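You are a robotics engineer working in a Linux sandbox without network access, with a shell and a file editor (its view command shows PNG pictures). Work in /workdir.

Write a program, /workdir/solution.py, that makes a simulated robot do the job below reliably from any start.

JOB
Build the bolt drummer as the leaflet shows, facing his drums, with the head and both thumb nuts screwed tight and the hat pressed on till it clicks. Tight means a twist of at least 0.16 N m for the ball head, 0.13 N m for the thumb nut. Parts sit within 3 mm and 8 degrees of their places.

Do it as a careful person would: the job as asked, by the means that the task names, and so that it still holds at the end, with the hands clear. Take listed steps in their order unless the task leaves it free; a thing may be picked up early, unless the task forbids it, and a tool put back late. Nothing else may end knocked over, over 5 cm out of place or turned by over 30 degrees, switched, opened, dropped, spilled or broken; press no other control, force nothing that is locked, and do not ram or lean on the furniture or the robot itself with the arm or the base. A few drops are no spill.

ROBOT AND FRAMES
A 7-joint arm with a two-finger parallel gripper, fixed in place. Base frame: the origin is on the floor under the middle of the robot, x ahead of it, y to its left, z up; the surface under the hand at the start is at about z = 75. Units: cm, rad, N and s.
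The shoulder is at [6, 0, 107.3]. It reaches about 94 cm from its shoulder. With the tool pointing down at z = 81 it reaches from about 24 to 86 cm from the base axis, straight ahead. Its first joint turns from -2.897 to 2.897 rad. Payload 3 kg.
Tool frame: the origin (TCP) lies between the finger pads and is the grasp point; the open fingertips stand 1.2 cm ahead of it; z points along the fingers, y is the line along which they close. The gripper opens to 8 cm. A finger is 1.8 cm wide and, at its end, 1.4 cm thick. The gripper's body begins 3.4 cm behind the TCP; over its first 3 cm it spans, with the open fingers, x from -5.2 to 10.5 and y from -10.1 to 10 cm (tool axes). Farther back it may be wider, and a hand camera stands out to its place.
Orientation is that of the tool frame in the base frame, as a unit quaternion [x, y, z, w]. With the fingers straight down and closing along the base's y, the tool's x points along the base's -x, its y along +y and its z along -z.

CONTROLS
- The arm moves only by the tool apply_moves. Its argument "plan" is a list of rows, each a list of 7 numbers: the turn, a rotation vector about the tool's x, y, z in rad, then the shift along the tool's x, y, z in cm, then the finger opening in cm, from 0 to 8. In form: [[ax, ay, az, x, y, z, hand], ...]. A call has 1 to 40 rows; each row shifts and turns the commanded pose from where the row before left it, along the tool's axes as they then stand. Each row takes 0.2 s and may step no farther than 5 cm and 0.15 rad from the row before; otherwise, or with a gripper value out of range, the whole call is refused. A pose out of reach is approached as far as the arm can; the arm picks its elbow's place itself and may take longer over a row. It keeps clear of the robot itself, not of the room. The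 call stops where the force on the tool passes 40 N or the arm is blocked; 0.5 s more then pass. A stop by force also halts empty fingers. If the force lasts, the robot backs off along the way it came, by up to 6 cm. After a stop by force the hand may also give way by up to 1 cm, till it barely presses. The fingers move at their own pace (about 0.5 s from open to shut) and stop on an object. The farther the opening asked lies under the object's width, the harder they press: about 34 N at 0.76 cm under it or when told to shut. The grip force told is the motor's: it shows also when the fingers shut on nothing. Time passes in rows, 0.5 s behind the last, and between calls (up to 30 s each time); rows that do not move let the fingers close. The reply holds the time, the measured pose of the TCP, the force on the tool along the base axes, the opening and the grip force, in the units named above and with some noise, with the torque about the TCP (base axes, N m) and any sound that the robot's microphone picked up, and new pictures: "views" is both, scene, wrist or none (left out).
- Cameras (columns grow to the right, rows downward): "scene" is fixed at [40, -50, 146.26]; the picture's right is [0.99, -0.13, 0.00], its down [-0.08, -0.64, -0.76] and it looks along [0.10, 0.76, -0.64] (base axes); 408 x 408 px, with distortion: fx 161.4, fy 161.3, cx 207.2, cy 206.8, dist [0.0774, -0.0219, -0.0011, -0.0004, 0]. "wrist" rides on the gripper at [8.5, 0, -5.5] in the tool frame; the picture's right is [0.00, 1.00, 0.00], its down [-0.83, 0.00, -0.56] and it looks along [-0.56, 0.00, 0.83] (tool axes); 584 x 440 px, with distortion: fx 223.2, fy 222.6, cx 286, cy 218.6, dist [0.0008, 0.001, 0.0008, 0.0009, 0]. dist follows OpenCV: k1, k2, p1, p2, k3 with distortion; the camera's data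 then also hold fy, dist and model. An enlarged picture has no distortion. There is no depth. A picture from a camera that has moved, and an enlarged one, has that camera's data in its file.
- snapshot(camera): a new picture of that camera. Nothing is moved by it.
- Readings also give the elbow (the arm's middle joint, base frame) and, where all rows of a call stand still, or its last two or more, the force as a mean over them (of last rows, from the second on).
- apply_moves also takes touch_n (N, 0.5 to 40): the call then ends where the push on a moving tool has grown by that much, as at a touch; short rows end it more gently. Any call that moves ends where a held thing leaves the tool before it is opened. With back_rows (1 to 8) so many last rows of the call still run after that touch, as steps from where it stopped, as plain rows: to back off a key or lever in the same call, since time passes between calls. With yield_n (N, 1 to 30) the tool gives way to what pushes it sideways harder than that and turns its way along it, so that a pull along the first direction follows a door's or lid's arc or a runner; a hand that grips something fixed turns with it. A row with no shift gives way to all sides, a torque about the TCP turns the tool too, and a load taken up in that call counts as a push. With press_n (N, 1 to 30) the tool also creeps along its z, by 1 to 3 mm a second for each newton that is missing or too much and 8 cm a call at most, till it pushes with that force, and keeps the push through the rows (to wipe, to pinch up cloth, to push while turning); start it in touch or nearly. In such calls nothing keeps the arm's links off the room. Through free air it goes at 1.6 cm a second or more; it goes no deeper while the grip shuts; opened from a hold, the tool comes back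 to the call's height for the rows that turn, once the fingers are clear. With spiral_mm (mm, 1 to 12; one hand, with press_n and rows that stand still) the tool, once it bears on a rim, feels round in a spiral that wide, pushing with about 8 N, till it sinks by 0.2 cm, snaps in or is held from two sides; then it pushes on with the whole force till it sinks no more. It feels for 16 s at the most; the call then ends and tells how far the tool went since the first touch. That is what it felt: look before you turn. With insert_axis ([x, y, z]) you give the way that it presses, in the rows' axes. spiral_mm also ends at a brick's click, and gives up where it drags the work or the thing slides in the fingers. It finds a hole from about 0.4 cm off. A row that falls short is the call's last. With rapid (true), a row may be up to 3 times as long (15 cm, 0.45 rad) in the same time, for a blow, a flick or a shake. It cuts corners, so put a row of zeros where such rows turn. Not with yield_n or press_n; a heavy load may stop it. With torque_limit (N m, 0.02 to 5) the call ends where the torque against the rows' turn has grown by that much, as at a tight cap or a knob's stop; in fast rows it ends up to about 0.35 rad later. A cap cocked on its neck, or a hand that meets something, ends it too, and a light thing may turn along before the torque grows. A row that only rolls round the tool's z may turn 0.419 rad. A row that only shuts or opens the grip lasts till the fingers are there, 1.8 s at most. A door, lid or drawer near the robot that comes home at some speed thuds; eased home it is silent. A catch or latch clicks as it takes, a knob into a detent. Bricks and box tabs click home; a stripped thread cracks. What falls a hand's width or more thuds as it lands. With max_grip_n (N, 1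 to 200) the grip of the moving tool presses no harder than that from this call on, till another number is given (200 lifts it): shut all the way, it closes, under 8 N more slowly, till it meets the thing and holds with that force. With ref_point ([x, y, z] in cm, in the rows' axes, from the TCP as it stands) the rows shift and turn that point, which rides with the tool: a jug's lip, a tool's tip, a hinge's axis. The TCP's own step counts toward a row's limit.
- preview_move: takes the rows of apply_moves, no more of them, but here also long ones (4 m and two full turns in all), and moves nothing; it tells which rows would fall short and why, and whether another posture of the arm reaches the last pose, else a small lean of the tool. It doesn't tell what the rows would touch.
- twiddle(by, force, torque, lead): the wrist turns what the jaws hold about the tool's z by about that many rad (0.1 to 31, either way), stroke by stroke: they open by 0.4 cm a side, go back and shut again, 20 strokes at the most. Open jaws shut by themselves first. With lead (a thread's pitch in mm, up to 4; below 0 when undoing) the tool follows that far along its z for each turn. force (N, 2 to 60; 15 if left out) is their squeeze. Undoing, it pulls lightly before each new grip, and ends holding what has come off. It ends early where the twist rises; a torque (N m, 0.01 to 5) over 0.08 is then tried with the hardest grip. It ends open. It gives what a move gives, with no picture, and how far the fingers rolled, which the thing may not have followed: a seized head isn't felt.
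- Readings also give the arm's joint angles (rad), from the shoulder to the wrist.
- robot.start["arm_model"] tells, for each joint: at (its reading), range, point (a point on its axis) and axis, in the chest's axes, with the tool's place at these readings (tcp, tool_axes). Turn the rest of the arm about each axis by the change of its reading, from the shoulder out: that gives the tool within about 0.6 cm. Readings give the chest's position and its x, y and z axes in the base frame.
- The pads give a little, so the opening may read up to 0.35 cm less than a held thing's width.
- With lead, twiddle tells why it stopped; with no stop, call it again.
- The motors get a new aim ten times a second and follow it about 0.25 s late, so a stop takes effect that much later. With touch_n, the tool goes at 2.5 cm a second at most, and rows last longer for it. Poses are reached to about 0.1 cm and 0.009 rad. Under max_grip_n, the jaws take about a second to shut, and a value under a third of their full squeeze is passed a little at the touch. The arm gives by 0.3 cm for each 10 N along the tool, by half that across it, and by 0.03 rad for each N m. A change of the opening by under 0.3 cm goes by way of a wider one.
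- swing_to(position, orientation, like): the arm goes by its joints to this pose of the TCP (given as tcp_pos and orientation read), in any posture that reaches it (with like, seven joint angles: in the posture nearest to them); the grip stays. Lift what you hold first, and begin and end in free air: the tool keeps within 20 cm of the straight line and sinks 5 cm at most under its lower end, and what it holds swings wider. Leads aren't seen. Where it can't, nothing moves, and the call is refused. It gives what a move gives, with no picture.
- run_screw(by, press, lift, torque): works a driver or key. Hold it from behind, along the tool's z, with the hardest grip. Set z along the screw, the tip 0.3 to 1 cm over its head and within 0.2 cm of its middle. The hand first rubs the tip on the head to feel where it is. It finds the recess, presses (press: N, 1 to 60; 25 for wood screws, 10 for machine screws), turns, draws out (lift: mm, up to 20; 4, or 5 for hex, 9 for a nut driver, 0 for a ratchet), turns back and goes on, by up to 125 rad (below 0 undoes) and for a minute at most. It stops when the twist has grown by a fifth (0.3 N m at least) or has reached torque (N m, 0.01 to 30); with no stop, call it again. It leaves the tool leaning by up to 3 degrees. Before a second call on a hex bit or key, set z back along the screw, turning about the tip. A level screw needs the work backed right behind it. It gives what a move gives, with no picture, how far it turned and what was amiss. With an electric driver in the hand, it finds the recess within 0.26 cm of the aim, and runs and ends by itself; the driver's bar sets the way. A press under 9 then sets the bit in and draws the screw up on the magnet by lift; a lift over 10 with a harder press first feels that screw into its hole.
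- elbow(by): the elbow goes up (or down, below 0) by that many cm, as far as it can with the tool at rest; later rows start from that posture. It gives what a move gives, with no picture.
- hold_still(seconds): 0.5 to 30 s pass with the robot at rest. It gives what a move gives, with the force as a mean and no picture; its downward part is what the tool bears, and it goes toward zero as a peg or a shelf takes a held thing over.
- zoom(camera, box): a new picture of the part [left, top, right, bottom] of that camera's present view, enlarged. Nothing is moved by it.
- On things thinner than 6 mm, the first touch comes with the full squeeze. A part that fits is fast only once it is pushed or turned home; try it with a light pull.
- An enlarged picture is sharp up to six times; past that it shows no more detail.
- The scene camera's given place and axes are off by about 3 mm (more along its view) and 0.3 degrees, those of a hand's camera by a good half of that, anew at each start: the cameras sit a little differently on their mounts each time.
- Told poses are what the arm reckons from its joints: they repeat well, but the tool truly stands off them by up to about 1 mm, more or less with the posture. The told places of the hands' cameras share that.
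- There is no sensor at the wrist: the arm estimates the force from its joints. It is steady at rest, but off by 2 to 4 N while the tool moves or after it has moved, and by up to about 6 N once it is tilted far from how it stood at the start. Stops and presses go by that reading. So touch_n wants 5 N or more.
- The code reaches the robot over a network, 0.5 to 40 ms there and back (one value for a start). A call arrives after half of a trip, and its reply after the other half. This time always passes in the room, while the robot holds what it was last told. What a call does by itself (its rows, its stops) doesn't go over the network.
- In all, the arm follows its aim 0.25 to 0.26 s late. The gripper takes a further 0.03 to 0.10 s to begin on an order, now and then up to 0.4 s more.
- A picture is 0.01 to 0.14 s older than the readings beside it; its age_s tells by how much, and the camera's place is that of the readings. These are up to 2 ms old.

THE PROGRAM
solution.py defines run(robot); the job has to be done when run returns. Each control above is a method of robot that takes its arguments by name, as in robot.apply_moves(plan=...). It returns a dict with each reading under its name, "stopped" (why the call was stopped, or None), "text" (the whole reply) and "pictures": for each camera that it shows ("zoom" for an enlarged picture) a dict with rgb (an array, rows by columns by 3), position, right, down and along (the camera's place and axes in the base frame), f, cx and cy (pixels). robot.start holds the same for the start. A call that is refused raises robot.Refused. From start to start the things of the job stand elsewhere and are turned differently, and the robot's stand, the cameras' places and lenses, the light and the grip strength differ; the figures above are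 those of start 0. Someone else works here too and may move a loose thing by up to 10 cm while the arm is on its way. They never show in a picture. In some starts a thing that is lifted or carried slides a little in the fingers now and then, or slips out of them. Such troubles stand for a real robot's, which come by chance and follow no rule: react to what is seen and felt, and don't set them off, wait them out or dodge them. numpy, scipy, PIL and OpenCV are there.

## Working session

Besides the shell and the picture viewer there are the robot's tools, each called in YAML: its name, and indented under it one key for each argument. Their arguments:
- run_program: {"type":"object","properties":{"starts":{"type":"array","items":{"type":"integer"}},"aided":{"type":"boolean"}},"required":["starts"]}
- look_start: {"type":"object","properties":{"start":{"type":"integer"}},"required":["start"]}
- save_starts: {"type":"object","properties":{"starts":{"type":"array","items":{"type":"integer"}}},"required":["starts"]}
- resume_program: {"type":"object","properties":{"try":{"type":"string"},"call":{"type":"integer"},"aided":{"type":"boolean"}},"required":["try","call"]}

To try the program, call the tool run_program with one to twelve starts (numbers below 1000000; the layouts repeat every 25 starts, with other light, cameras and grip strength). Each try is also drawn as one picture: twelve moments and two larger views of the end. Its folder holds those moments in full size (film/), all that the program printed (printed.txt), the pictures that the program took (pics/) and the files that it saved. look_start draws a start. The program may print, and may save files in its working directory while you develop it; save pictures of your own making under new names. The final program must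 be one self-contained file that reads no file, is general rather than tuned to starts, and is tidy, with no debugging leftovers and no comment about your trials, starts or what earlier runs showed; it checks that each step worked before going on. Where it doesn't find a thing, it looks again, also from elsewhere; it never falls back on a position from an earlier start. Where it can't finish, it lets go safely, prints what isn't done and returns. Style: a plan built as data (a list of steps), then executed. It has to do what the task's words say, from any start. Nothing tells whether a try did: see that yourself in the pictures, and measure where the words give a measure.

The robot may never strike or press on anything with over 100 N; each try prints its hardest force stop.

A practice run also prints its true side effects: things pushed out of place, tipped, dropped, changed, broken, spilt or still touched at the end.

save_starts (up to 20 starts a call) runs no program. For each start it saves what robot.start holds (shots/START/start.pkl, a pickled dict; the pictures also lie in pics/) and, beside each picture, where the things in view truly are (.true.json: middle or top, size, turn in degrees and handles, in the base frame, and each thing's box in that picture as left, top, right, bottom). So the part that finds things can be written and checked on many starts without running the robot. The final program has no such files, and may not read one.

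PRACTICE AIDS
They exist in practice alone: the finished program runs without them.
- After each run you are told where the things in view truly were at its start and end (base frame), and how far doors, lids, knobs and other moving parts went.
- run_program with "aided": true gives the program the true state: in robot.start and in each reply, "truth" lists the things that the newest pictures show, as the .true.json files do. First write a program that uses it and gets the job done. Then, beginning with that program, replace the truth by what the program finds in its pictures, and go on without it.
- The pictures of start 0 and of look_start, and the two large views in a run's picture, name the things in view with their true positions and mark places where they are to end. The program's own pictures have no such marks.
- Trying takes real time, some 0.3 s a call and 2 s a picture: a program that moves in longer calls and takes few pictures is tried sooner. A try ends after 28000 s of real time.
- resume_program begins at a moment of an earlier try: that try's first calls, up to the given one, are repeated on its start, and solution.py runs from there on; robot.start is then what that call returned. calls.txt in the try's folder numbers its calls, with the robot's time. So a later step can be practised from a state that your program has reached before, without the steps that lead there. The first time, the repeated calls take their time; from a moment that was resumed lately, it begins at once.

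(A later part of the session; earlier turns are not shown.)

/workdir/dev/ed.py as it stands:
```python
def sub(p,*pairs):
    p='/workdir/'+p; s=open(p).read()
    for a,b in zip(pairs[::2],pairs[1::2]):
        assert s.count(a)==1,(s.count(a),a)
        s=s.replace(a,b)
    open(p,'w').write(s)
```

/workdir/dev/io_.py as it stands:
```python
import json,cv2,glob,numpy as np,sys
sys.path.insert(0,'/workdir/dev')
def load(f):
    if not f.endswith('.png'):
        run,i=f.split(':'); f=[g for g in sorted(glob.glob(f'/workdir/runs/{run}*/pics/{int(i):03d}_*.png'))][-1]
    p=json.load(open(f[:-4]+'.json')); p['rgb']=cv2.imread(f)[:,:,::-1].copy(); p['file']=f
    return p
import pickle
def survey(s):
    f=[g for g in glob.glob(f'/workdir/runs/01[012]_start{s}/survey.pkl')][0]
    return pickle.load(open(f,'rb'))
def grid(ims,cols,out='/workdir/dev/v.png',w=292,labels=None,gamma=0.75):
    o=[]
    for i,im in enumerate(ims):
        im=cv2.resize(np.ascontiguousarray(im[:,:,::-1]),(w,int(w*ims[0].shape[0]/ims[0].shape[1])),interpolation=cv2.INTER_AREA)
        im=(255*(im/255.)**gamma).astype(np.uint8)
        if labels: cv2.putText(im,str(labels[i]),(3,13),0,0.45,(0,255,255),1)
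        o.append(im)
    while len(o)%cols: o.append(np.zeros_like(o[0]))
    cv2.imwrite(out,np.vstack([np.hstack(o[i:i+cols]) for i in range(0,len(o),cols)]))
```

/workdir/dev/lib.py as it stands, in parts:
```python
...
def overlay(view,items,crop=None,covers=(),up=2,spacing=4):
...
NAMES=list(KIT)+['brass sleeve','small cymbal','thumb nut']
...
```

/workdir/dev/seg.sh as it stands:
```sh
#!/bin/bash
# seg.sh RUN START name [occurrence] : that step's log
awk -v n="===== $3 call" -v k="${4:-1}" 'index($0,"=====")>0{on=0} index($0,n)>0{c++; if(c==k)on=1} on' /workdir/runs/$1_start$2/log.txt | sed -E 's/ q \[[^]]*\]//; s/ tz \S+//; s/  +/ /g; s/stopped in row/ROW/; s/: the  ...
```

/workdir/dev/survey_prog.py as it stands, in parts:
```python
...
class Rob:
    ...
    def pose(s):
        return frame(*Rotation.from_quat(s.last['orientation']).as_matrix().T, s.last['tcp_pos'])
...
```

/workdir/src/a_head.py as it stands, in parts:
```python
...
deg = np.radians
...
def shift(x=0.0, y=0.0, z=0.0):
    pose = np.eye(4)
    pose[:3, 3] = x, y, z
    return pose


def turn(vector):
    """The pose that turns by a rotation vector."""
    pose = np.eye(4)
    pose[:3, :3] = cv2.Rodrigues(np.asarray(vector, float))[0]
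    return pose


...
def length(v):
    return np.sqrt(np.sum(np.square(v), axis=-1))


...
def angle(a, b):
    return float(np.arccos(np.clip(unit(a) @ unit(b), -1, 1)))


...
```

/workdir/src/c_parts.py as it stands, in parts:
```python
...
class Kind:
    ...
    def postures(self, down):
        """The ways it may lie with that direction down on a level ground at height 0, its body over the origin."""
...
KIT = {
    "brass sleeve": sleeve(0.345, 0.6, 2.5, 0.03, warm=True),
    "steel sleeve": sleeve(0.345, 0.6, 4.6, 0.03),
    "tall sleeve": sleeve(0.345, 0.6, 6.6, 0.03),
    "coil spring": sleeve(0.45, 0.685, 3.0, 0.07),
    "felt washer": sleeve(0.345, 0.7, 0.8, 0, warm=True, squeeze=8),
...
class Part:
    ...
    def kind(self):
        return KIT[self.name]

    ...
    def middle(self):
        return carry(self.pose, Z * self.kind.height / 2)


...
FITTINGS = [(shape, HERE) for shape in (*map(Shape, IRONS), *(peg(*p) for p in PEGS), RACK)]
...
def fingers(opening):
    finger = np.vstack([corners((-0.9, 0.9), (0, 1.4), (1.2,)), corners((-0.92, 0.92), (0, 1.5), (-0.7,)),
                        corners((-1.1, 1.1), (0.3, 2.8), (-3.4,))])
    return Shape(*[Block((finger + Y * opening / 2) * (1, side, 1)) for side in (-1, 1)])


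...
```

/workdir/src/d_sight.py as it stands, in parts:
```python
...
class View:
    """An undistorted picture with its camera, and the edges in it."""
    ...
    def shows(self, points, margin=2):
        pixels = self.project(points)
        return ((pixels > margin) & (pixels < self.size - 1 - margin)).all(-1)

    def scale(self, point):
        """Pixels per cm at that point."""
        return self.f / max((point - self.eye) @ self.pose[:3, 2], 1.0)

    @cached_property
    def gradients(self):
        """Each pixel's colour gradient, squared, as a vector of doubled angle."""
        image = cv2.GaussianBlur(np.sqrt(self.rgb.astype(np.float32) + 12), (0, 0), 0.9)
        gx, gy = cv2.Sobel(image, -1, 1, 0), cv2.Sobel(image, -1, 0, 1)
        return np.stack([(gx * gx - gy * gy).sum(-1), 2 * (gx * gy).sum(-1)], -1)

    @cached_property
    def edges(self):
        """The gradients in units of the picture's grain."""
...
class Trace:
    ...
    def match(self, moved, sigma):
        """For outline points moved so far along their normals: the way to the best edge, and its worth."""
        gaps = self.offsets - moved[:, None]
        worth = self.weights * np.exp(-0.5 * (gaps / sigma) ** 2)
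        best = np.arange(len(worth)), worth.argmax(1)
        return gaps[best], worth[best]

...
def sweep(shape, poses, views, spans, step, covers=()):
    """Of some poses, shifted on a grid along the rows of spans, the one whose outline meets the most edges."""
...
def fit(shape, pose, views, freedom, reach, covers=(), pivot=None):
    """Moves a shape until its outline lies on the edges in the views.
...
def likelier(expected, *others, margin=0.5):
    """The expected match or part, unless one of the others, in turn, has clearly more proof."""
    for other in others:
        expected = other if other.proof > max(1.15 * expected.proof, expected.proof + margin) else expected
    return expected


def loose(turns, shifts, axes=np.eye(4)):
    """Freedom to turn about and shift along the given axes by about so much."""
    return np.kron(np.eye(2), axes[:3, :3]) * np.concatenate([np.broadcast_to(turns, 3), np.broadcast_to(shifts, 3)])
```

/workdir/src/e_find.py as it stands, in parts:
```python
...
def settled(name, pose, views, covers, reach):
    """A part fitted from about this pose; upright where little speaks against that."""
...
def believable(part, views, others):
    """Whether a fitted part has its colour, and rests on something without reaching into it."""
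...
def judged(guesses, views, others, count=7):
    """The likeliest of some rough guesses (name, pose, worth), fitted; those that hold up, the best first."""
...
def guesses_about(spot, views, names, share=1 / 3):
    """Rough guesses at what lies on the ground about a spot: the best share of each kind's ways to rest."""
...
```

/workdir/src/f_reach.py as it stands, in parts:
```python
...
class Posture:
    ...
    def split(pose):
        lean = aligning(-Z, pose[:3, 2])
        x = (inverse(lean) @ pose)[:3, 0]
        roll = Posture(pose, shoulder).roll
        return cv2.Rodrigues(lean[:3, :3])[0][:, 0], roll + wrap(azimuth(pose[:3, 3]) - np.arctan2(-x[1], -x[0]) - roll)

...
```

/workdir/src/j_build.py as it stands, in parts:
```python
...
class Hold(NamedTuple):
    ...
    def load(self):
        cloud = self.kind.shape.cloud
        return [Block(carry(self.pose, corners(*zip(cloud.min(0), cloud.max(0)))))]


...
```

View /workdir/dev/v.png

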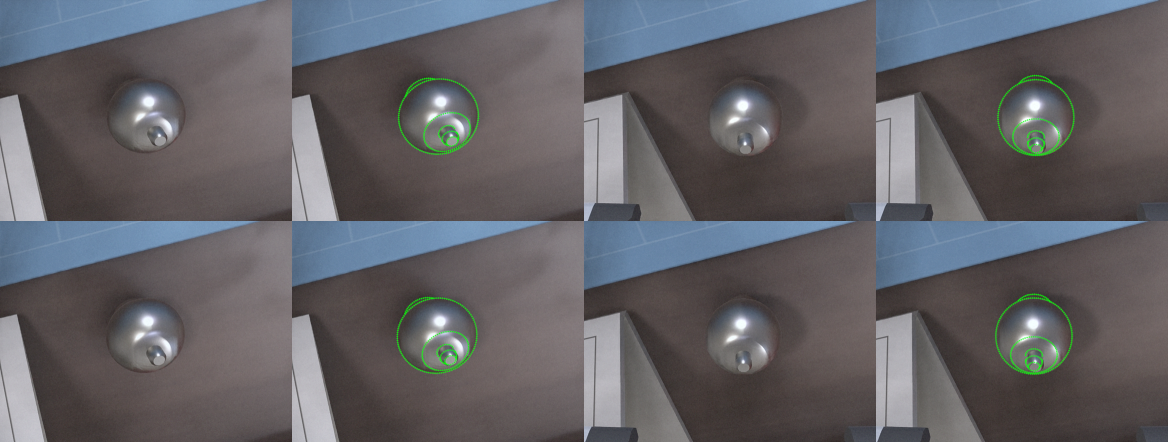

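```bash
cd /workdir; export OMP_NUM_THREADS=1 OPENBLAS_NUM_THREADS=1; cat > /tmp/s1.py <<'E'
import glob,re,collections
R=collections.defaultdict(list); F=[]
for f in sorted(glob.glob('/workdir/runs/03[01]_start*/log.txt')):
    name=None; L=open(f).read().split('\n'); tag=f.split('/')[-2].replace('_start','/')
    for i,l in enumerate(L):
        m=re.match(r'\s*# inspect ([a-z -]+?) \[',l)
        if m and 'sup' not in l: name=m[1]; pos=l[l.index('['):][:45]
        m=re.match(r'\s*# inspect sup (\S+) proof (\S+)',l)
        if m:
            n=L[i+1]; z=int(L[i-1].split()[0]) if L[i-1][0]!=' ' else None
            if 'seen [' in n: R[name].append((float(m[1]),float(re.search(r'sup (\S+)',n)[1]),tag))
            else: F.append((tag,z,name,pos,m[1],m[2],n.strip()[:60]))
for k,v in R.items(): print(f'{k:15s}',len(v),sorted(v)[:5])
for x in F: print(*x)
E
python3 /tmp/s1.py
```

```text
brass sleeve    48 [(0.45, 0.59, '030/2'), (0.46, 0.45, '030/5'), (0.46, 0.47, '031/8'), (0.51, 0.52, '030/16'), (0.53, 0.53, '030/3')]
long nut        27 [(0.38, 0.46, '030/5'), (0.51, 0.42, '030/5'), (0.55, 0.61, '031/10'), (0.56, 0.62, '030/16'), (0.57, 0.57, '030/3')]
ball bearing    26 [(0.33, 0.43, '031/17'), (0.53, 0.55, '030/5'), (0.55, 0.52, '031/10'), (0.65, 0.6, '031/14'), (0.67, 0.54, '030/3')]
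wide washer     23 [(0.49, 0.52, '031/12'), (0.53, 0.6, '031/8'), (0.54, 0.6, '030/5'), (0.54, 0.64, '030/0'), (0.57, 0.68, '030/18')]
six-sided drum  25 [(0.56, 0.59, '030/5'), (0.57, 0.59, '031/17'), (0.6, 0.65, '031/20'), (0.61, 0.57, '030/19'), (0.61, 0.59, '031/14')]
copper drum     24 [(0.52, 0.49, '030/16'), (0.52, 0.57, '030/5'), (0.59, 0.6, '030/13'), (0.61, 0.63, '030/3'), (0.64, 0.64, '031/10')]
leg nut         37 [(0.43, 0.49, '031/8'), (0.44, 0.49, '031/17'), (0.45, 0.49, '030/4'), (0.46, 0.52, '030/19'), (0.47, 0.49, '031/12')]
tall sleeve     23 [(0.75, 0.74, '030/18'), (0.76, 0.75, '030/16'), (0.77, 0.76, '031/10'), (0.77, 0.77, '030/19'), (0.8, 0.81, '030/2')]
steel sleeve    24 [(0.42, 0.44, '030/13'), (0.44, 0.47, '031/10'), (0.45, 0.52, '030/16'), (0.5, 0.55, '030/19'), (0.51, 0.57, '030/4')]
coil spring     24 [(0.31, 0.41, '030/19'), (0.38, 0.42, '031/2'), (0.4, 0.44, '030/2'), (0.44, 0.46, '030/3'), (0.46, 0.51, '030/5')]
small cymbal    43 [(0.26, 0.46, '030/13'), (0.32, 0.48, '030/19'), (0.34, 0.5, '031/7'), (0.38, 0.5, '031/6'), (0.47, 0.56, '030/22')]
arm nut         47 [(0.4, 0.44, '031/10'), (0.43, 0.42, '030/2'), (0.43, 0.43, '031/10'), (0.45, 0.47, '031/10'), (0.46, 0.45, '030/2')]
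large cymbal    21 [(0.43, 0.53, '031/11'), (0.5, 0.55, '031/10'), (0.51, 0.59, '030/18'), (0.53, 0.59, '030/16'), (0.53, 0.62, '031/2')]
felt washer     25 [(0.37, 0.54, '031/11'), (0.44, 0.55, '031/2'), (0.45, 0.51, '030/5'), (0.46, 0.56, '031/20'), (0.47, 0.57, '030/22')]
ball head       22 [(0.29, 0.33, '031/15'), (0.29, 0.34, '031/10'), (0.3, 0.4, '031/7'), (0.31, 0.24, '031/2'), (0.31, 0.35, '031/17')]
hat             20 [(0.26, 0.47, '031/2'), (0.33, 0.52, '031/10'), (0.41, 0.47, '030/5'), (0.44, 0.54, '031/9'), (0.45, 0.58, '030/13')]
thumb nut       58 [(0.33, 0.41, '030/5'), (0.34, 0.36, '030/5'), (0.36, 0.41, '030/5'), (0.39, 0.38, '031/10'), (0.39, 0.42, '030/5')]
030/0 123 long nut [-17.42  19.44  75.01] z[-0.  0.  1.] yaw -2. 0.01 -4.2 # RECOVER Setback('it is not where it was seen')
030/18 532 ball head [-17.95   5.04  75.61] z[-0.  0.  1.] yaw -0. 0.06 -1.9 # RECOVER Setback('it is not where it was seen')
030/19 118 long nut [-9.59 19.05 75.08] z[-0.  0.  1.] yaw 33.6 0.01 -4.2 # RECOVER Setback('it is not where it was seen')
030/3 713 thumb nut [24.09  5.22 75.65] z[-0.  0.  1.] yaw 0.0 0.21 0.4 # RECOVER Setback('it is not where it was seen')
030/4 645 hat [16.7   0.18 75.6 ] z[ 0. -0.  1.] yaw 0.0 0.06 -2.9 # RECOVER Setback('it is not where it was seen')
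030/5 885 thumb nut [-10.92   4.63  75.7 ] z[-0. -0.  1.] yaw -0. 0.22 0.0 # RECOVER Setback('it is not where it was seen')
030/5 956 thumb nut [15.12  9.96 76.84] z[ 0.05 -0.05  1.  ] yaw  0.10 -2.3 # RECOVER Setback('it is not where it was seen')
030/8 145 brass sleeve [-26.57  -8.25  76.23] z[ 0.96  0.28 -0.07] y 0.30 0.5 # RECOVER Setback('it is not where it was seen')
030/8 217 brass sleeve [-7.44 -7.17 76.28] z[ 0. -0.  1.] yaw 0.0 0.49 1.1 # RECOVER Setback('that is a felt washer')
030/8 397 brass sleeve [27.41  1.4  77.75] z[0. 0. 1.] yaw 0.0 0.56 10.7 # RECOVER Setback('that is a arm nut')
030/8 581 brass sleeve [-60.47   7.01  74.95] z[0. 0. 1.] yaw -0.0 0.12 -1.7 # RECOVER Setback('it is not where it was seen')
030/8 604 brass sleeve [-68.48  18.86  75.61] z[ 0.43  0.9  -0.05] y 0.00 0.0 # RECOVER Setback('it is not where it was seen')
030/8 627 brass sleeve [-75.56  17.05  75.5 ] z[-0.59  0.8   0.03] y 0.00 0.0 # RECOVER Setback('it is not where it was seen')
030/8 650 brass sleeve [-74.62  14.16  75.56] z[1.   0.08 0.06] yaw  0.01 -0.7 # RECOVER Setback('it is not where it was seen')
031/11 425 large cymbal [-27.02  -7.58  76.65] z[0. 0. 1.] yaw 0.0 0.21 0.0 # RECOVER Setback('it is not where it was seen')
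031/14 470 ball head [-9.14 17.09 75.  ] z[-0. -0.  1.] yaw 0.0 0.16 -0.2 # RECOVER Setback('it is not where it was seen')
031/14 489 ball head [-9.15 17.17 75.  ] z[-0.  0.  1.] yaw 0.0 0.20 0.0 # RECOVER Setback('it is not where it was seen')
031/15 693 thumb nut [-28.41  -2.06  75.61] z[0. 0. 1.] yaw -0.0 0.01 -2.9 # RECOVER Setback('it is not where it was seen')
031/2 69 brass sleeve [-24.1    0.14  75.58] z[ 0. -0.  1.] yaw 0.0 0.00 0.0 # RECOVER Setback('it is not where it was seen')
031/2 79 brass sleeve [-24.14   0.15  75.62] z[ 0. -0.  1.] yaw -0. 0.00 0.0 # RECOVER Setback('it is not where it was seen')
031/2 91 brass sleeve [-24.14   0.15  75.66] z[ 0. -0.  1.] yaw 0.0 0.00 0.0 # RECOVER Setback('it is not where it was seen')
031/2 613 thumb nut [-19.91 -17.28  75.03] z[-0. -0.  1.] yaw 0.0 0.01 -2.8 # RECOVER Setback('it is not where it was seen')
031/8 611 thumb nut [ 3.03 -3.63 75.61] z[-0.  0.  1.] yaw 0.0 0.17 0.0 # RECOVER Setback('it is not where it was seen')
031/8 625 thumb nut [ 3.13 -3.68 75.59] z[-0.  0.  1.] yaw -0.0 0.22 0.0 # RECOVER Setback('it is not where it was seen')
031/9 476 arm nut [16.14  2.66 76.3 ] z[ 0.63 -0.36  0.69] yaw  0.11 -3.7 # RECOVER Setback('it is not where it was seen')
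```

```bash
cd /workdir; export OMP_NUM_THREADS=1 OPENBLAS_NUM_THREADS=1; cat > /tmp/w5.py <<'E'
exec(open('/workdir/dev/lib.py').read())
ims=[]
for run,n,name,pos in (('031_start11',425,'large cymbal',(-27,-7.5)),('031_start2',69,'brass sleeve',(-24.1,.14)),('031_start8',611,'thumb nut',(3,-3.6)),('031_start8',625,'thumb nut',(3,-3.6)),('030_start3',713,'thumb nut',(24.1,5.2))):
    d=pickle.load(open(f'/workdir/runs/{run}/look{n:04d}.pkl','rb'))
    vs=[View(p,pose,[(fingers(round(d['width'],1)),t)]) for p,pose,t in d['views']]
    P=[Part(a,b) for a,b in d['loose']+d['built']]; part=min(P,key=lambda p:length(p.middle[:2]-pos)); cov=FITTINGS+[p.body for p in P if p is not part]
    for v in vs:
        print(run,v.eye,v.scale(part.middle),v.grain,fit(part.kind.shape,part.pose,[v],loose(.001,.05),.1,cov)[1:]); ims+=[v.rgb, overlay(v,[part.body],up=1,covers=cov)]
grid(ims,4)
E
python3 /tmp/w5.py
```

```text
031_start11 [-26.996  -5.557  92.053] 50.647973507205435 0.12519984 (0.7710860247183203, 14.997645092790616)
031_start11 [-26.953   0.856  88.053] 55.513102808763044 0.13894615 (0.6322910588254413, 12.916578462019007)
031_start2 [-22.335   1.092  92.576] 53.05164721382593 0.09511794 (0.11629833291270233, -1.3116352527380615)
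031_start2 [-17.854   5.986  88.567] 61.83606503411686 0.118549734 (0.0, 0.0)
031_start8 [ 6.576 -7.164 89.937] 97.18847523443583 0.07266179 (0.6715817604442227, 3.5454012368817187)
031_start8 [ 10.159 -10.78   82.827] 82.40561879379118 0.07330978 (0.4623627392046103, 4.734516295985785)
031_start8 [ 6.619 -7.221 89.997] 97.36995786690164 0.073091984 (0.6501985347145314, 4.38919600709895)
031_start8 [ 10.272 -10.879  82.887] 82.06519182760864 0.072547734 (0.4746768687032627, 4.896473386923418)
030_start3 [22.192  4.578 91.879] 75.08450718411238 0.13639043 (0.4836628530971239, 5.064677535743362)
030_start3 [15.812  3.081 87.999] 81.47990178440894 0.16441149 (0.4418433543673363, 4.858305366057591)
```

View /workdir/dev/v.png

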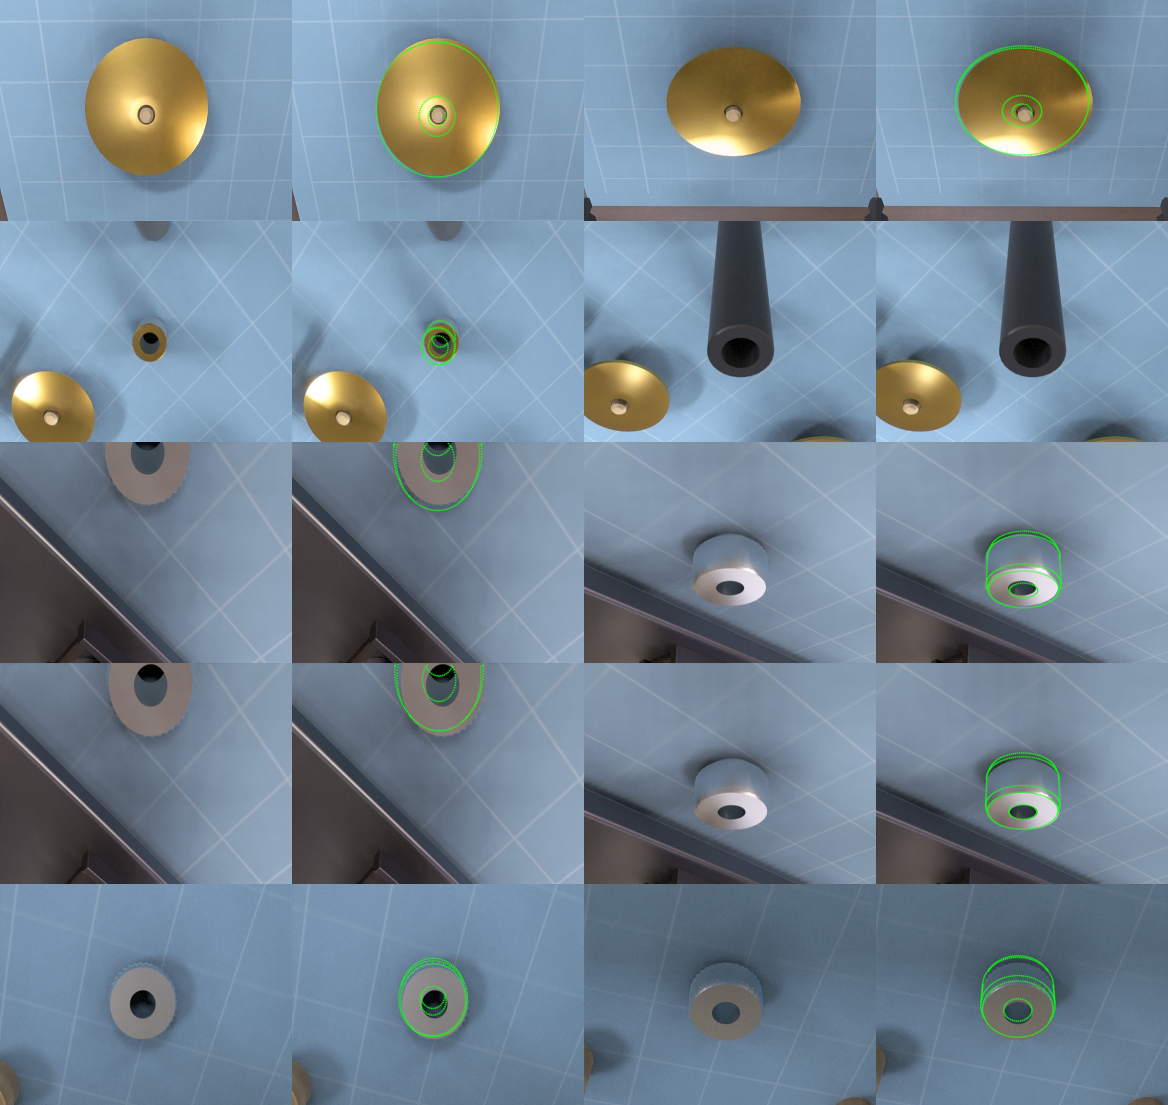

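```bash
cd /workdir; export OMP_NUM_THREADS=1 OPENBLAS_NUM_THREADS=1; cat > /tmp/w6.py <<'E'
exec(open('/workdir/dev/lib.py').read())
import re
def coarse(v,k):
    p=dict(v.picture); p['rgb']=cv2.resize(v.rgb,None,fx=1/k,fy=1/k,interpolation=cv2.INTER_AREA); p['f']=v.f/k; p['cx']=(v.middle[0]+.5)/k-.5; p['cy']=(v.middle[1]+.5)/k-.5
    return View(p,v.pose,v.covers)
for f in sorted(glob.glob('/workdir/runs/03[01]_start*/log.txt')):
    L=open(f).read().split('\n'); run=f.split('/')[-2]
    for i,l in enumerate(L):
        if l.strip().startswith('# inspect ball head'):
            n=[int(x.split()[0]) for x in L[i:i+14] if ' zoom' in x][1]
            d=pickle.load(open(f'/workdir/runs/{run}/look{n:04d}.pkl','rb'))
            vs=[View(p,pose,[(fingers(round(d['width'],1)),t)]) for p,pose,t in d['views']]
            P=[Part(a,b) for a,b in d['loose']+d['built']]; part=[p for p in P if p.name=='ball head'][0]; cov=FITTINGS+[p.body for p in P if p is not part]
            out=[]
            for k in (1,2,3):
                w=[coarse(v,k) for v in vs] if k>1 else vs
                sw=sweep(part.kind.shape,[part.pose],w,(1.2*X,1.2*Y),0.1,cov)
                s=likelier(*(settled(part.name,p,w,cov,.25) for p in (part.pose,sw)))
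                st=fit(s.kind.shape,s.pose,w[1:],loose(.001,.05),.1,cov).support
                ab=fit(s.kind.shape,shift(2.6,0.3)@s.pose,w[1:],loose(.001,.05),.1,cov).support
                out.append(f'{s.support:.2f} {s.proof:4.1f} st {st:.2f} ab {ab:.2f} {s.middle.round(2)}')
            print(run[:3],run[9:],' | '.join(out),flush=True)
E
python3 /tmp/w6.py
```

```text
030 0 0.47  9.9 st 0.43 ab 0.06 [-10.77  19.11  76.34] | 0.50 11.7 st 0.42 ab 0.06 [-10.77  19.11  76.34] | 0.45 10.2 st 0.38 ab 0.05 [-10.78  19.11  76.32]
030 13 0.41  7.9 st 0.41 ab 0.02 [-15.87  18.13  76.36] | 0.50 11.1 st 0.43 ab 0.03 [-15.87  18.13  76.35] | 0.49 11.1 st 0.41 ab 0.03 [-15.88  18.13  76.33]
030 16 0.48 10.1 st 0.45 ab 0.05 [-13.36   9.12  76.96] | 0.52 11.3 st 0.48 ab 0.07 [-13.36   9.13  76.96] | 0.49 10.9 st 0.48 ab 0.04 [-13.37   9.13  76.96]
030 18 0.28  4.4 st 0.07 ab 0.03 [-17.95   5.13  76.73] | 0.32  5.7 st 0.08 ab 0.03 [-17.94   5.13  76.73] | 0.30  5.2 st 0.05 ab 0.02 [-17.93   5.12  76.81]
030 18 0.39  7.4 st 0.39 ab 0.03 [-26.07   6.37  76.97] | 0.45  9.6 st 0.43 ab 0.04 [-26.07   6.37  76.98] | 0.46 10.6 st 0.41 ab 0.03 [-26.07   6.39  76.98]
030 19 0.46  9.7 st 0.44 ab 0.01 [-20.62  18.7   76.37] | 0.54 12.0 st 0.49 ab 0.01 [-20.62  18.7   76.37] | 0.55 12.4 st 0.50 ab 0.01 [-20.62  18.7   76.38]
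030 22 0.45  9.3 st 0.44 ab 0.04 [-14.16   7.73  76.98] | 0.51 11.2 st 0.49 ab 0.04 [-14.17   7.74  76.99] | 0.49 11.2 st 0.50 ab 0.04 [-14.18   7.74  76.96]
030 3 0.34  5.3 st 0.38 ab 0.01 [-12.57  19.02  76.33] | 0.45  8.7 st 0.42 ab 0.01 [-12.57  19.03  76.33] | 0.47  9.4 st 0.39 ab 0.00 [-12.56  19.04  76.28]
030 4 0.51 11.7 st 0.47 ab 0.01 [-20.52  19.08  76.36] | 0.54 12.6 st 0.48 ab 0.01 [-20.52  19.08  76.37] | 0.52 11.9 st 0.49 ab 0.01 [-20.52  19.08  76.38]
030 5 0.38  6.1 st 0.35 ab 0.02 [-26.92  18.27  76.37] | 0.49 10.0 st 0.43 ab 0.03 [-26.91  18.28  76.37] | 0.50 10.9 st 0.44 ab 0.02 [-26.91  18.28  76.37]
031 10 0.34  5.3 st 0.32 ab 0.01 [-16.84  18.86  76.38] | 0.50 10.7 st 0.45 ab 0.01 [-16.83  18.85  76.39] | 0.56 12.9 st 0.50 ab 0.01 [-16.83  18.85  76.39]
031 11 0.31  4.1 st 0.47 ab 0.05 [-11.01  14.13  77.01] | 0.43  8.7 st 0.51 ab 0.10 [-11.01  14.13  77.01] | 0.45  9.0 st 0.52 ab 0.12 [-11.02  14.14  77.03]
031 12 0.50 11.4 st 0.48 ab 0.03 [-23.91   9.4   76.96] | 0.51 11.6 st 0.50 ab 0.04 [-23.91   9.4   76.96] | 0.49 11.3 st 0.48 ab 0.03 [-23.91   9.4   76.97]
031 14 0.30  4.6 st 0.31 ab 0.02 [-9.21 17.21 76.32] | 0.40  7.6 st 0.32 ab 0.02 [-9.21 17.23 76.32] | 0.36  6.2 st 0.34 ab 0.02 [-9.22 17.22 76.33]
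031 14 0.31  4.4 st 0.29 ab 0.02 [-9.22 17.23 76.34] | 0.40  7.8 st 0.31 ab 0.02 [-9.23 17.24 76.34] | 0.37  6.8 st 0.34 ab 0.02 [-9.23 17.23 76.34]
031 15 0.33  4.8 st 0.29 ab 0.02 [-11.37  18.77  76.47] | 0.41  8.0 st 0.35 ab 0.02 [-11.39  18.78  76.48] | 0.42  8.8 st 0.37 ab 0.02 [-11.39  18.78  76.47]
031 17 0.35  5.7 st 0.36 ab 0.04 [16.26  6.12 77.01] | 0.42  8.4 st 0.41 ab 0.02 [16.27  6.12 77.02] | 0.39  8.1 st 0.35 ab 0.02 [16.28  6.12 77.04]
031 2 0.24  2.0 st 0.31 ab 0.03 [-9.81 16.67 76.21] | 0.26  2.1 st 0.31 ab 0.03 [-9.8  16.68 76.25] | 0.25  2.3 st 0.21 ab 0.05 [-9.68 16.76 76.26]
031 2 0.24  0.4 st 0.28 ab 0.02 [-15.22 -10.87  76.59] | 0.24  0.9 st 0.30 ab 0.02 [-15.21 -10.87  76.6 ] | 0.25  2.5 st 0.22 ab 0.02 [-14.85 -11.22  77.12]
031 2 0.39  5.8 st 0.52 ab 0.06 [-15.01 -10.9   76.79] | 0.46  8.0 st 0.52 ab 0.09 [-15.01 -10.89  76.79] | 0.46  8.0 st 0.45 ab 0.18 [-14.99 -10.88  76.74]
031 20 0.52 11.5 st 0.51 ab 0.01 [-12.43  18.65  76.36] | 0.57 12.7 st 0.51 ab 0.01 [-12.43  18.65  76.4 ] | 0.50 10.9 st 0.44 ab 0.01 [-12.43  18.65  76.41]
031 6 0.47  9.7 st 0.42 ab 0.02 [-32.23   7.92  76.98] | 0.50 10.9 st 0.47 ab 0.02 [-32.23   7.92  76.99] | 0.49 10.7 st 0.46 ab 0.01 [-32.23   7.92  76.98]
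031 7 0.40  8.4 st 0.30 ab 0.01 [-14.24  13.71  76.99] | 0.47 10.5 st 0.37 ab 0.01 [-14.24  13.71  77.01] | 0.46 10.4 st 0.38 ab 0.02 [-14.24  13.74  76.98]
031 8 0.39  7.5 st 0.45 ab 0.03 [-30.51  18.96  76.38] | 0.49 10.4 st 0.49 ab 0.04 [-30.5   18.98  76.37] | 0.51 11.3 st 0.52 ab 0.04 [-30.5   18.98  76.37]
031 9 0.49 10.7 st 0.48 ab 0.05 [-15.07   7.31  76.94] | 0.55 12.6 st 0.54 ab 0.04 [-15.08   7.31  76.94] | 0.49 11.5 st 0.49 ab 0.04 [-15.08   7.31  76.94]
```

```bash
cd /workdir; W=170 bash dev/seg.sh 031 2 "ball head" | grep -v " apply " | head -50; cat > /tmp/w5.py <<'E'
exec(open('/workdir/dev/lib.py').read())
import re
L=open('/workdir/runs/031_start2/log.txt').read().split('\n'); ims=[]
for i,l in enumerate(L):
    if l.strip().startswith('# inspect ball head'):
        n=[int(x.split()[0]) for x in L[i:i+14] if ' zoom' in x][1]
        d=pickle.load(open(f'/workdir/runs/031_start2/look{n:04d}.pkl','rb'))
        vs=[View(p,pose,[(fingers(round(d['width'],1)),t)]) for p,pose,t in d['views']]
        P=[Part(a,b) for a,b in d['loose']+d['built']]; part=[p for p in P if p.name=='ball head'][0]; cov=FITTINGS+[p.body for p in P if p is not part]
        sw=sweep(part.kind.shape,[part.pose],vs,(1.2*X,1.2*Y),0.1,cov)
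        s=likelier(*(settled(part.name,p,vs,cov,.25) for p in (part.pose,sw)))
        r=judged(guesses_about(part.middle,vs,[part.name],1),vs,cov,3); print([(q.support,q.proof,q.pose[:3,2]) for q in [s,*r]])
        s=likelier(s,*r[:1])
        for v in vs: ims+=[v.rgb, overlay(v,[s.body],up=1,covers=cov)]
grid(ims,4)
E
OMP_NUM_THREADS=1 python3 /tmp/w5.py
```

```text
 # ===== ball head call 480 real 1789 clock 834.9
 # plan ball head cost 4.4 w 2.5 lean 28 DETOUR [-15. -11. 75.6] z[0. 0. 1.] yaw 0.0 t 6.0
 # inspect ball head [-9.73 16.32 74.94] z[-0. 0. 1.] yaw 0.0
483 zoom [ball head [-9.74 16.61 76.09] tilt 79 turn 169]
486 zoom [ball head [-9.74 16.61 76.09] tilt 79 turn 169]
 # inspect sup 0.31 proof 2.0 d [-0. -0. -0.] rot [-0. -0. 0.] at [-9.88 16.64 74.84] z[0.06 0.02 1. ] yaw -0.0
 # seen [-9.88 16.64 74.84] z[0.06 0.02 1. ] yaw -0.0 sup 0.24 proof 2.0
 # picked w 2.35 force 17.8
 # seating lean 28 h 0.0 [-15.08 -11.31 78.23]
495 zoom [ball head [-9.9 -7.44 79.49] tilt 76 turn -89]
497 zoom [ball head [-15. -10.97 78.59] tilt 76 turn -90]
 # measure_hold sup 0.09 proof -1.3 d [0.02 0.02 0.04] rot [ 0.2 -0.2 0. ] at [-14.91 -11. 77.29] z[ 0.01 -0.01 1. ] yaw 104.7
 # measure_hold sup 0.09 proof -1.2 d [-0.01 0.02 0.02] rot [-0.5 -0.1 -0.1] at [-14.51 -10.76 77.26] z[-0.31 -0.16 0.94] yaw 101.6
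 # measure_hold sup 0.09 proof -1.3 d [-0.01 -0. -0. ] rot [0.4 0. 0.1] at [-14.89 -11. 77.25] z[0.01 0. 1. ] yaw 104.8
 # seating lean 28 h 0.0 [-15.08 -11.31 78.23]
 # plan ball head cost 0.1 w 2.5 lean 7 direct t 0.1
 # inspect ball head [-15.02 -10.97 75.48] z[ 0. -0. 1.] yaw 105.2
503 zoom [ball head [-15.07 -10.75 76.69] tilt 79 turn -87]
506 zoom [ball head [-15.07 -10.75 76.69] tilt 79 turn -87]
 # inspect sup 0.48 proof 3.4 d [-0. -0. 0.] rot [ 0. 0. -0.] at [-13.75 -10.62 76.56] z[-0.98 -0.16 0.11] yaw -155.2
 # seen [-13.75 -10.62 76.56] z[-0.98 -0.16 0.11] yaw -155.2 sup 0.42 proof 6.5
 # plan ball head cost 3.5 w 2.5 lean 39 direct t 0.1
 # inspect ball head [-13.75 -10.62 76.56] z[-0.98 -0.16 0.11] yaw -155.2
508 zoom [ball head [-15.07 -10.75 76.69] tilt 79 turn -87]
510 zoom [ball head [-15.07 -10.75 76.69] tilt 79 turn -87]
 # inspect sup 0.49 proof 3.6 d [-0. -0. -0.] rot [ 0. 0. -0.] at [-13.69 -10.64 76.57] z[-0.97 -0.19 0.16] yaw -160.1
 # seen [-13.69 -10.64 76.57] z[-0.97 -0.19 0.16] yaw -160.1 sup 0.39 proof 5.8
 # picked w 2.4 force 17.8
 # seating lean 45 h 0.0 [ 0.51 8.66 87.71]
519 zoom [ball head [-3.73 9.88 97.89] tilt 3 turn -141]
522 zoom [ball head [ 0.08 8.89 89.59] tilt 2 turn -141]
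 # measure_hold sup 0.31 proof 0.0 d [-0.03 -0.1 0.05] rot [ 0.2 -0.3 -0. ] at [ 0.01 8.72 88.2 ] z[ 0. -0. 1.] yaw 164.9
 # measure_hold sup 0.09 proof -1.1 d [ 0.03 -0. -0.06] rot [-0.2 1.6 0. ] at [ 0.31 8.77 87.76] z[-0.17 0.04 0.99] yaw 164.9
 # measure_hold sup 0.29 proof 0.0 d [-0.09 -0.02 0.05] rot [ 0.4 -0.2 0.2] at [-0.63 8.95 88.2 ] z[0. 0. 1.] yaw 165.2
 # measure_post sup 0.52 proof 7.7 d [ 0.01 -0.18 -0.04] rot [-0. -0. 0.] at [ 0.04 -0.22 -0.04] z[-0. 0. 1.] yaw 0.0
 # measure_post sup 0.50 proof 7.1 d [-0.01 -0.01 0. ] rot [-0. -0. 0.] at [ 0.07 -0.25 0.01] z[-0. 0. 1.] yaw 0.0
 # seating lean 45 h 0.0 [ 0.53 8.77 87.65]
533 zoom [ball head [ 0. 9. 87.09] tilt 0 turn -141]
 # gauge sup 0.04 proof -1.8 d [-0. -0. -0.04] rot [-0.1 0.1 0. ] at [-0. 8.8 85.16] z[-0. -0. 1.] yaw 165.0
 # gauge sup 0.26 proof 1.0 d [-0.03 -0.03 0.02] rot [-0.3 0.3 0. ] at [-0.02 8.78 85.69] z[-0.01 -0. 1. ] yaw 165.0
 # GAUGE ball head 0.49 [ -0.5 -0.4 165. ]
 # sector 2.95
 # TWISTS True [18, 3, 29]
559 zoom [ball head [ 0.14 8.86 86.59] tilt 0 turn -177]
 # gauge sup 0.34 proof 2.9 d [ 0.01 -0.08 -0.15] rot [-0.9 0.2 0.1] at [ 0.03 8.75 85.06] z[-0.01 -0.02 1. ] yaw 165.1
 # gauge sup 0.33 proof 2.8 d [-0. -0.07 -0.03] rot [-0.9 0.3 0.1] at [ 0.02 8.75 85.04] z[-0.02 -0.02 1. ] yaw 165.1
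 # GAUGE ball head -0.14 [ -0.9 -1.7 165.1]
[(0.24252981042610905, 1.9791306537997027, array([0.055, 0.018, 0.998]))]
[(0.2396816152900513, 0.368864175760166, array([-0.001, -0.   ,  1.   ])), (0.4246270408828982, 6.50320296771599, array([-0.981, -0.162,  0.11 ])), (0.3852623950364387, 5.946096022566071, array([-0.974, -0.172,  0.147]))]
[(0.3914459921494414, 5.815349689818039, array([-0.968, -0.19 ,  0.164]))]
```

View /workdir/dev/v.png

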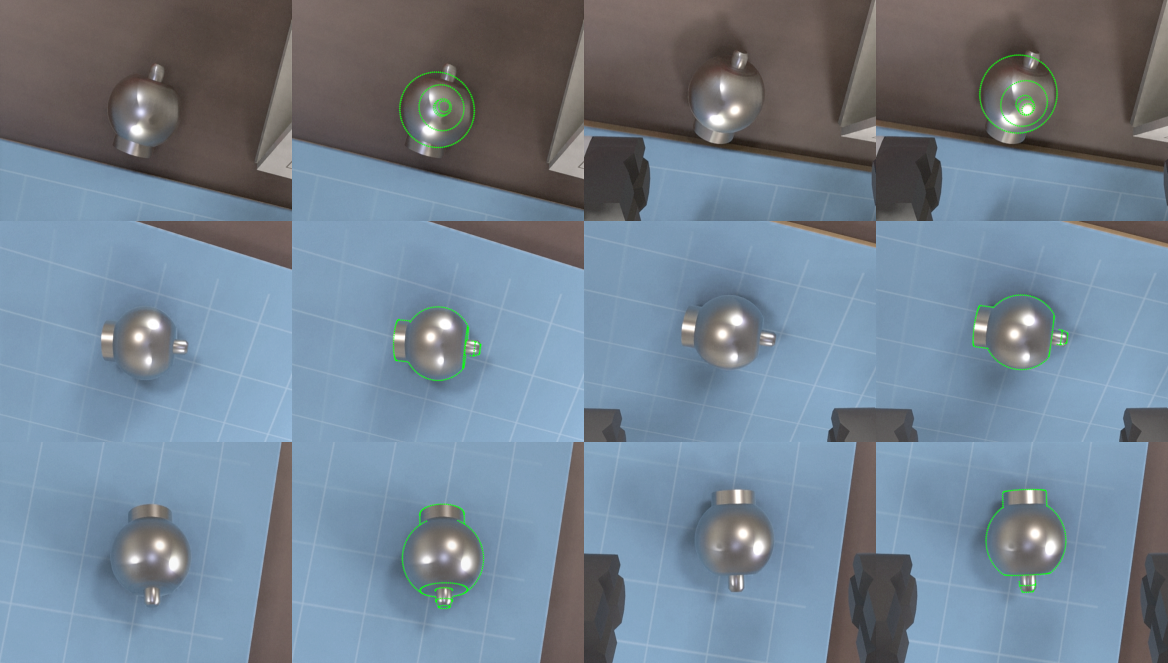

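```bash
cd /workdir; export OMP_NUM_THREADS=1 OPENBLAS_NUM_THREADS=1; python3 - <<'E'
import sys; sys.path.insert(0,'dev')
from ed import sub
sub('src/d_sight.py','''    @cached_property
    def gradients(self):''','''    def reduced(self, point):
        """The same view at a modest scale about a point; faint edges stand out better so."""
        by = min(30 / self.scale(point), 1.0)
        cx, cy = (self.middle + 0.5) * by - 0.5
        rgb = cv2.resize(self.rgb, None, fx=by, fy=by, interpolation=cv2.INTER_AREA)
        return View({"rgb": rgb, "f": self.f * by, "cx": cx, "cy": cy}, self.pose, self.covers)

    @cached_property
    def gradients(self):''')
E
cat > /tmp/w7.py <<'E'
exec(open('/workdir/dev/lib.py').read())
import re,time,collections
def judge(part,views,covers,names,reduce):
    shape=part.kind.shape
    if reduce: views=[v.reduced(part.middle) for v in views]
    swept = sweep(shape, [part.pose], views, (1.2 * X, 1.2 * Y), 0.1, covers)
    seen = likelier(*(settled(part.name, pose, views, covers, 0.25) for pose in (part.pose, swept)))
    for nn, share in (([part.name], 1), (sorted(set(names) - {part.name}), 1 / 3)):
        rivals = judged(guesses_about(part.middle, views, nn, share), views, covers, 3)
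        seen = likelier(seen, rivals[0]) if rivals else seen
    st=fit(seen.kind.shape, seen.pose, views[1:], loose(0.001, 0.05), 0.1, covers).support
    return seen,st,believable(seen,views,covers)
for s in sys.argv[1:]:
    run='031_start'+s; L=open(f'/workdir/runs/{run}/log.txt').read().split('\n')
    for i,l in enumerate(L):
        m=re.match(r'\s*# inspect ([a-z -]+?) \[([^]]*)\]',l)
        if m and 'sup' not in l:
            zl=[x for x in L[i:i+16] if ' zoom' in x]; n=int(zl[1].split()[0])
            try: d=pickle.load(open(f'/workdir/runs/{run}/look{n:04d}.pkl','rb'))
            except: continue
            vs=[View(p,pose,[(fingers(round(d['width'],1)),t)]) for p,pose,t in d['views']]
            P=[Part(a,b) for a,b in d['loose']+d['built']]; pos=np.array(m[2].split(),float); part=min(P,key=lambda p:length(p.pose[:3,3]-pos)); cov=FITTINGS+[p.body for p in P if p is not part]
            names=Counter(NAMES)-Counter(a for a,b in d['built'])
            t=time.time(); b,sb,bb=judge(part,vs,cov,names,True); t=time.time()-t
            old=next((x for x in L[i:i+22] if '# seen' in x or 'RECOVER' in x),'')
            mo=re.search(r'seen \[([^]]*)\] z\[([^]]*)\].*sup (\S+)',old)
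            if mo:
                op,oz=np.array(mo[1].split(),float),np.array(mo[2].split(),float); om=op+oz*part.kind.height/2
                dd=length(om-b.middle); da=np.degrees(angle(oz,b.pose[:3,2])); da=min(da,180-da) if part.kind.flips else da
            if not mo or dd>.07 or da>3 or b.name!=part.name or sb<.33 or not bb or b.support<.35:
                print(s,n,part.name,'->',b.name if b.name!=part.name else '',f'sup {b.support:.2f} st {sb:.2f} {bb}',b.middle.round(2),b.pose[:3,2].round(2),f't {t:.0f} | old',f'd {dd:.2f} a {da:.0f} sup {mo[3]}' if mo else 'rejected',re.findall(r'\[[a-z].*?tilt \d+',zl[1])[:2],flush=True)
E
(python3 /tmp/w7.py 2 8 14 7 > /tmp/a1.txt 2>&1 &); python3 /tmp/w7.py 11 10 15 9 > /tmp/a2.txt 2>&1; sleep 20; cat /tmp/a1.txt /tmp/a2.txt | cut -c1-230
```

```text
2 69 brass sleeve ->  sup 0.78 st 0.00 True [-23.94   0.14  76.86] [ 0. -0.  1.] t 3 | old rejected ['[brass sleeve [ 25.92 -11.65  76.69] tilt 0']
2 79 brass sleeve ->  sup 0.78 st 0.00 True [-23.94   0.16  76.88] [-0.  0.  1.] t 2 | old rejected ['[brass sleeve [-23.92   0.22  76.69] tilt 0', '[brass sleeve [ 25.92 -11.65  76.69] tilt 0']
2 91 brass sleeve ->  sup 0.78 st 0.00 True [-23.92   0.1   76.88] [0. 0. 1.] t 2 | old rejected ['[brass sleeve [ 25.92 -11.65  76.69] tilt 0']
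2 173 ball bearing ->  sup 0.55 st 0.71 True [ 22.91 -17.24  77.02] [-0.03  1.    0.  ] t 1 | old d 0.07 a 0 sup 0.62 ['[ball bearing [ 23.14 -17.26  76.89] tilt 0']
2 486 ball head ->  sup 0.26 st 0.32 True [-9.8  16.68 76.25] [0.04 0.   1.  ] t 0 | old d 0.05 a 1 sup 0.24 ['[ball head [-9.74 16.61 76.09] tilt 79']
2 613 thumb nut ->  sup 0.01 st 0.01 False [-19.94 -17.29  75.59] [0.   0.01 1.  ] t 0 | old rejected []
8 611 thumb nut ->  sup 0.48 st 0.55 True [ 3.11 -3.7  76.16] [0. 0. 1.] t 0 | old rejected []
8 625 thumb nut ->  sup 0.54 st 0.54 True [ 3.01 -3.64 76.08] [ 0. -0.  1.] t 0 | old rejected []
14 470 ball head ->  sup 0.40 st 0.32 True [-9.21 17.23 76.32] [-0.  0.  1.] t 1 | old rejected []
14 489 ball head ->  sup 0.39 st 0.31 True [-9.23 17.24 76.34] [-0.  0.  1.] t 1 | old rejected []
11 425 large cymbal ->  sup 0.56 st 0.61 True [-26.96  -7.47  77.04] [-0. -0.  1.] t 1 | old rejected ['[large cymbal [-26.96  -7.48  76.76] tilt 0']
15 693 thumb nut ->  sup 0.32 st 0.00 True [-28.46  -2.12  75.98] [-0.  0.  1.] t 0 | old rejected []
9 476 arm nut ->  sup 0.10 st 0.10 False [17.37  2.11 76.69] [ 0.63 -0.39  0.67] t 2 | old rejected ['[arm nut [15.94  2.29 77.55] tilt 46']
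```

```bash
cd /workdir; export OMP_NUM_THREADS=1 OPENBLAS_NUM_THREADS=1; W=170 bash dev/seg.sh 031 9 "arm nut" | grep -v " apply " | grep -i "arm nut" | head -12; cat > /tmp/w5.py <<'E'
exec(open('/workdir/dev/lib.py').read())
d=pickle.load(open(f'/workdir/runs/031_start2/look0486.pkl','rb'))
vs=[View(p,pose,[(fingers(round(d['width'],1)),t)]) for p,pose,t in d['views']]
P=[Part(a,b) for a,b in d['loose']+d['built']]; part=[p for p in P if p.name=='ball head'][0]; cov=FITTINGS+[p.body for p in P if p is not part]
vs=[v.reduced(part.middle) for v in vs]; ims=[]
g=guesses_about(part.middle,vs,[part.name],1)
for n,p,w in g:
    q=settled(n,p,vs,cov,.4); print(w,p[:3,3],p[:3,2],'->',q.support,q.proof,q.middle,q.pose[:3,2],believable(q,vs,cov)); ims+=[overlay(v,[(q.kind.shape,p),q.body],up=2) for v in vs]
for yaw in range(60,130,10):
    p=shift(-9.74,16.61,75)@turn(Z*deg(yaw))@KIT['ball head'].postures((1,0,-0.2))[0]
    q=settled('ball head',p,vs,cov,.4); print(yaw,p[:3,2],q.support,q.proof,q.middle,q.pose[:3,2])
grid(ims,2)
E
python3 /tmp/w5.py
```

```text
 # ===== arm nut call 450 real 1650 clock 734.6
 # plan arm nut cost 5.2 w 0.39 lean 14 DETOUR [16.16 2.7 76.22] z[ 0.63 -0.36 0.69] yaw -120.0 t 3.9
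 # inspect arm nut [ 29.5 -17.02 75.69] z[ 0.34 -0.63 0.7 ] yaw -152.5
452 zoom [arm nut [ 28.58 -15.18 76.95] tilt 46 turn -153]
454 zoom [arm nut [ 28.58 -15.18 76.95] tilt 46 turn -153]
464 zoom [arm nut [10.73 6.68 89.05] tilt 56 turn -165]
467 zoom [arm nut [15.24 1.99 80.05] tilt 56 turn -165]
 # plan arm nut cost 2.2 w 5.55 lean 39 direct t 0.1
 # inspect arm nut [16.14 2.66 76.3 ] z[ 0.63 -0.36 0.69] yaw -119.7
474 zoom [arm nut [15.94 2.29 77.55] tilt 46 turn -157]
476 zoom [arm nut [15.94 2.29 77.55] tilt 46 turn -157]
 # survey [ 3.48 29.48] [-10.54 15.46] ['arm nut']
11.036533875900133 [-10.276  17.053  77.371] [ 0.402 -0.54  -0.74 ] -> 0.16360579186859409 -0.7704174284412384 [-9.794 16.287 76.304] [ 0.449 -0.485 -0.751] False
9.27275881525521 [-8.253 15.61  75.954] [-0.921  0.335  0.196] -> 0.1385839650568262 -1.1935455633899656 [-9.446 16.135 76.452] [-0.912  0.348  0.216] False
5.34730198024011 [-9.961 16.316 75.   ] [0. 0. 1.] -> 0.17394129068026565 -0.05852870479172278 [-9.918 16.346 76.33 ] [-0.08   0.009  0.997] False
60 [0.49  0.849 0.196] 0.20652767943372605 0.30164178307781625 [-9.846 16.582 76.322] [0.464 0.855 0.231]
70 [0.335 0.921 0.196] 0.2726602917773733 3.013792748584369 [-9.823 16.558 76.316] [0.289 0.934 0.212]
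80 [0.17  0.966 0.196] 0.3716328146303714 6.020574297210629 [-9.798 16.548 76.271] [0.065 0.977 0.202]
90 [0.    0.981 0.196] 0.3771062137903032 5.994247863222754 [-9.8   16.555 76.292] [0.053 0.976 0.21 ]
100 [-0.17   0.966  0.196] 0.29956860814246133 2.327662329591292 [-9.799 16.545 76.247] [-0.042  0.979  0.2  ]
110 [-0.335  0.921  0.196] 0.23870209377598567 1.3940402910018446 [-9.744 16.538 76.29 ] [-0.337  0.933  0.125]
120 [-0.49   0.849  0.196] 0.21653482794071258 0.9770197968076048 [-9.729 16.567 76.361] [-0.47   0.854  0.222]
```

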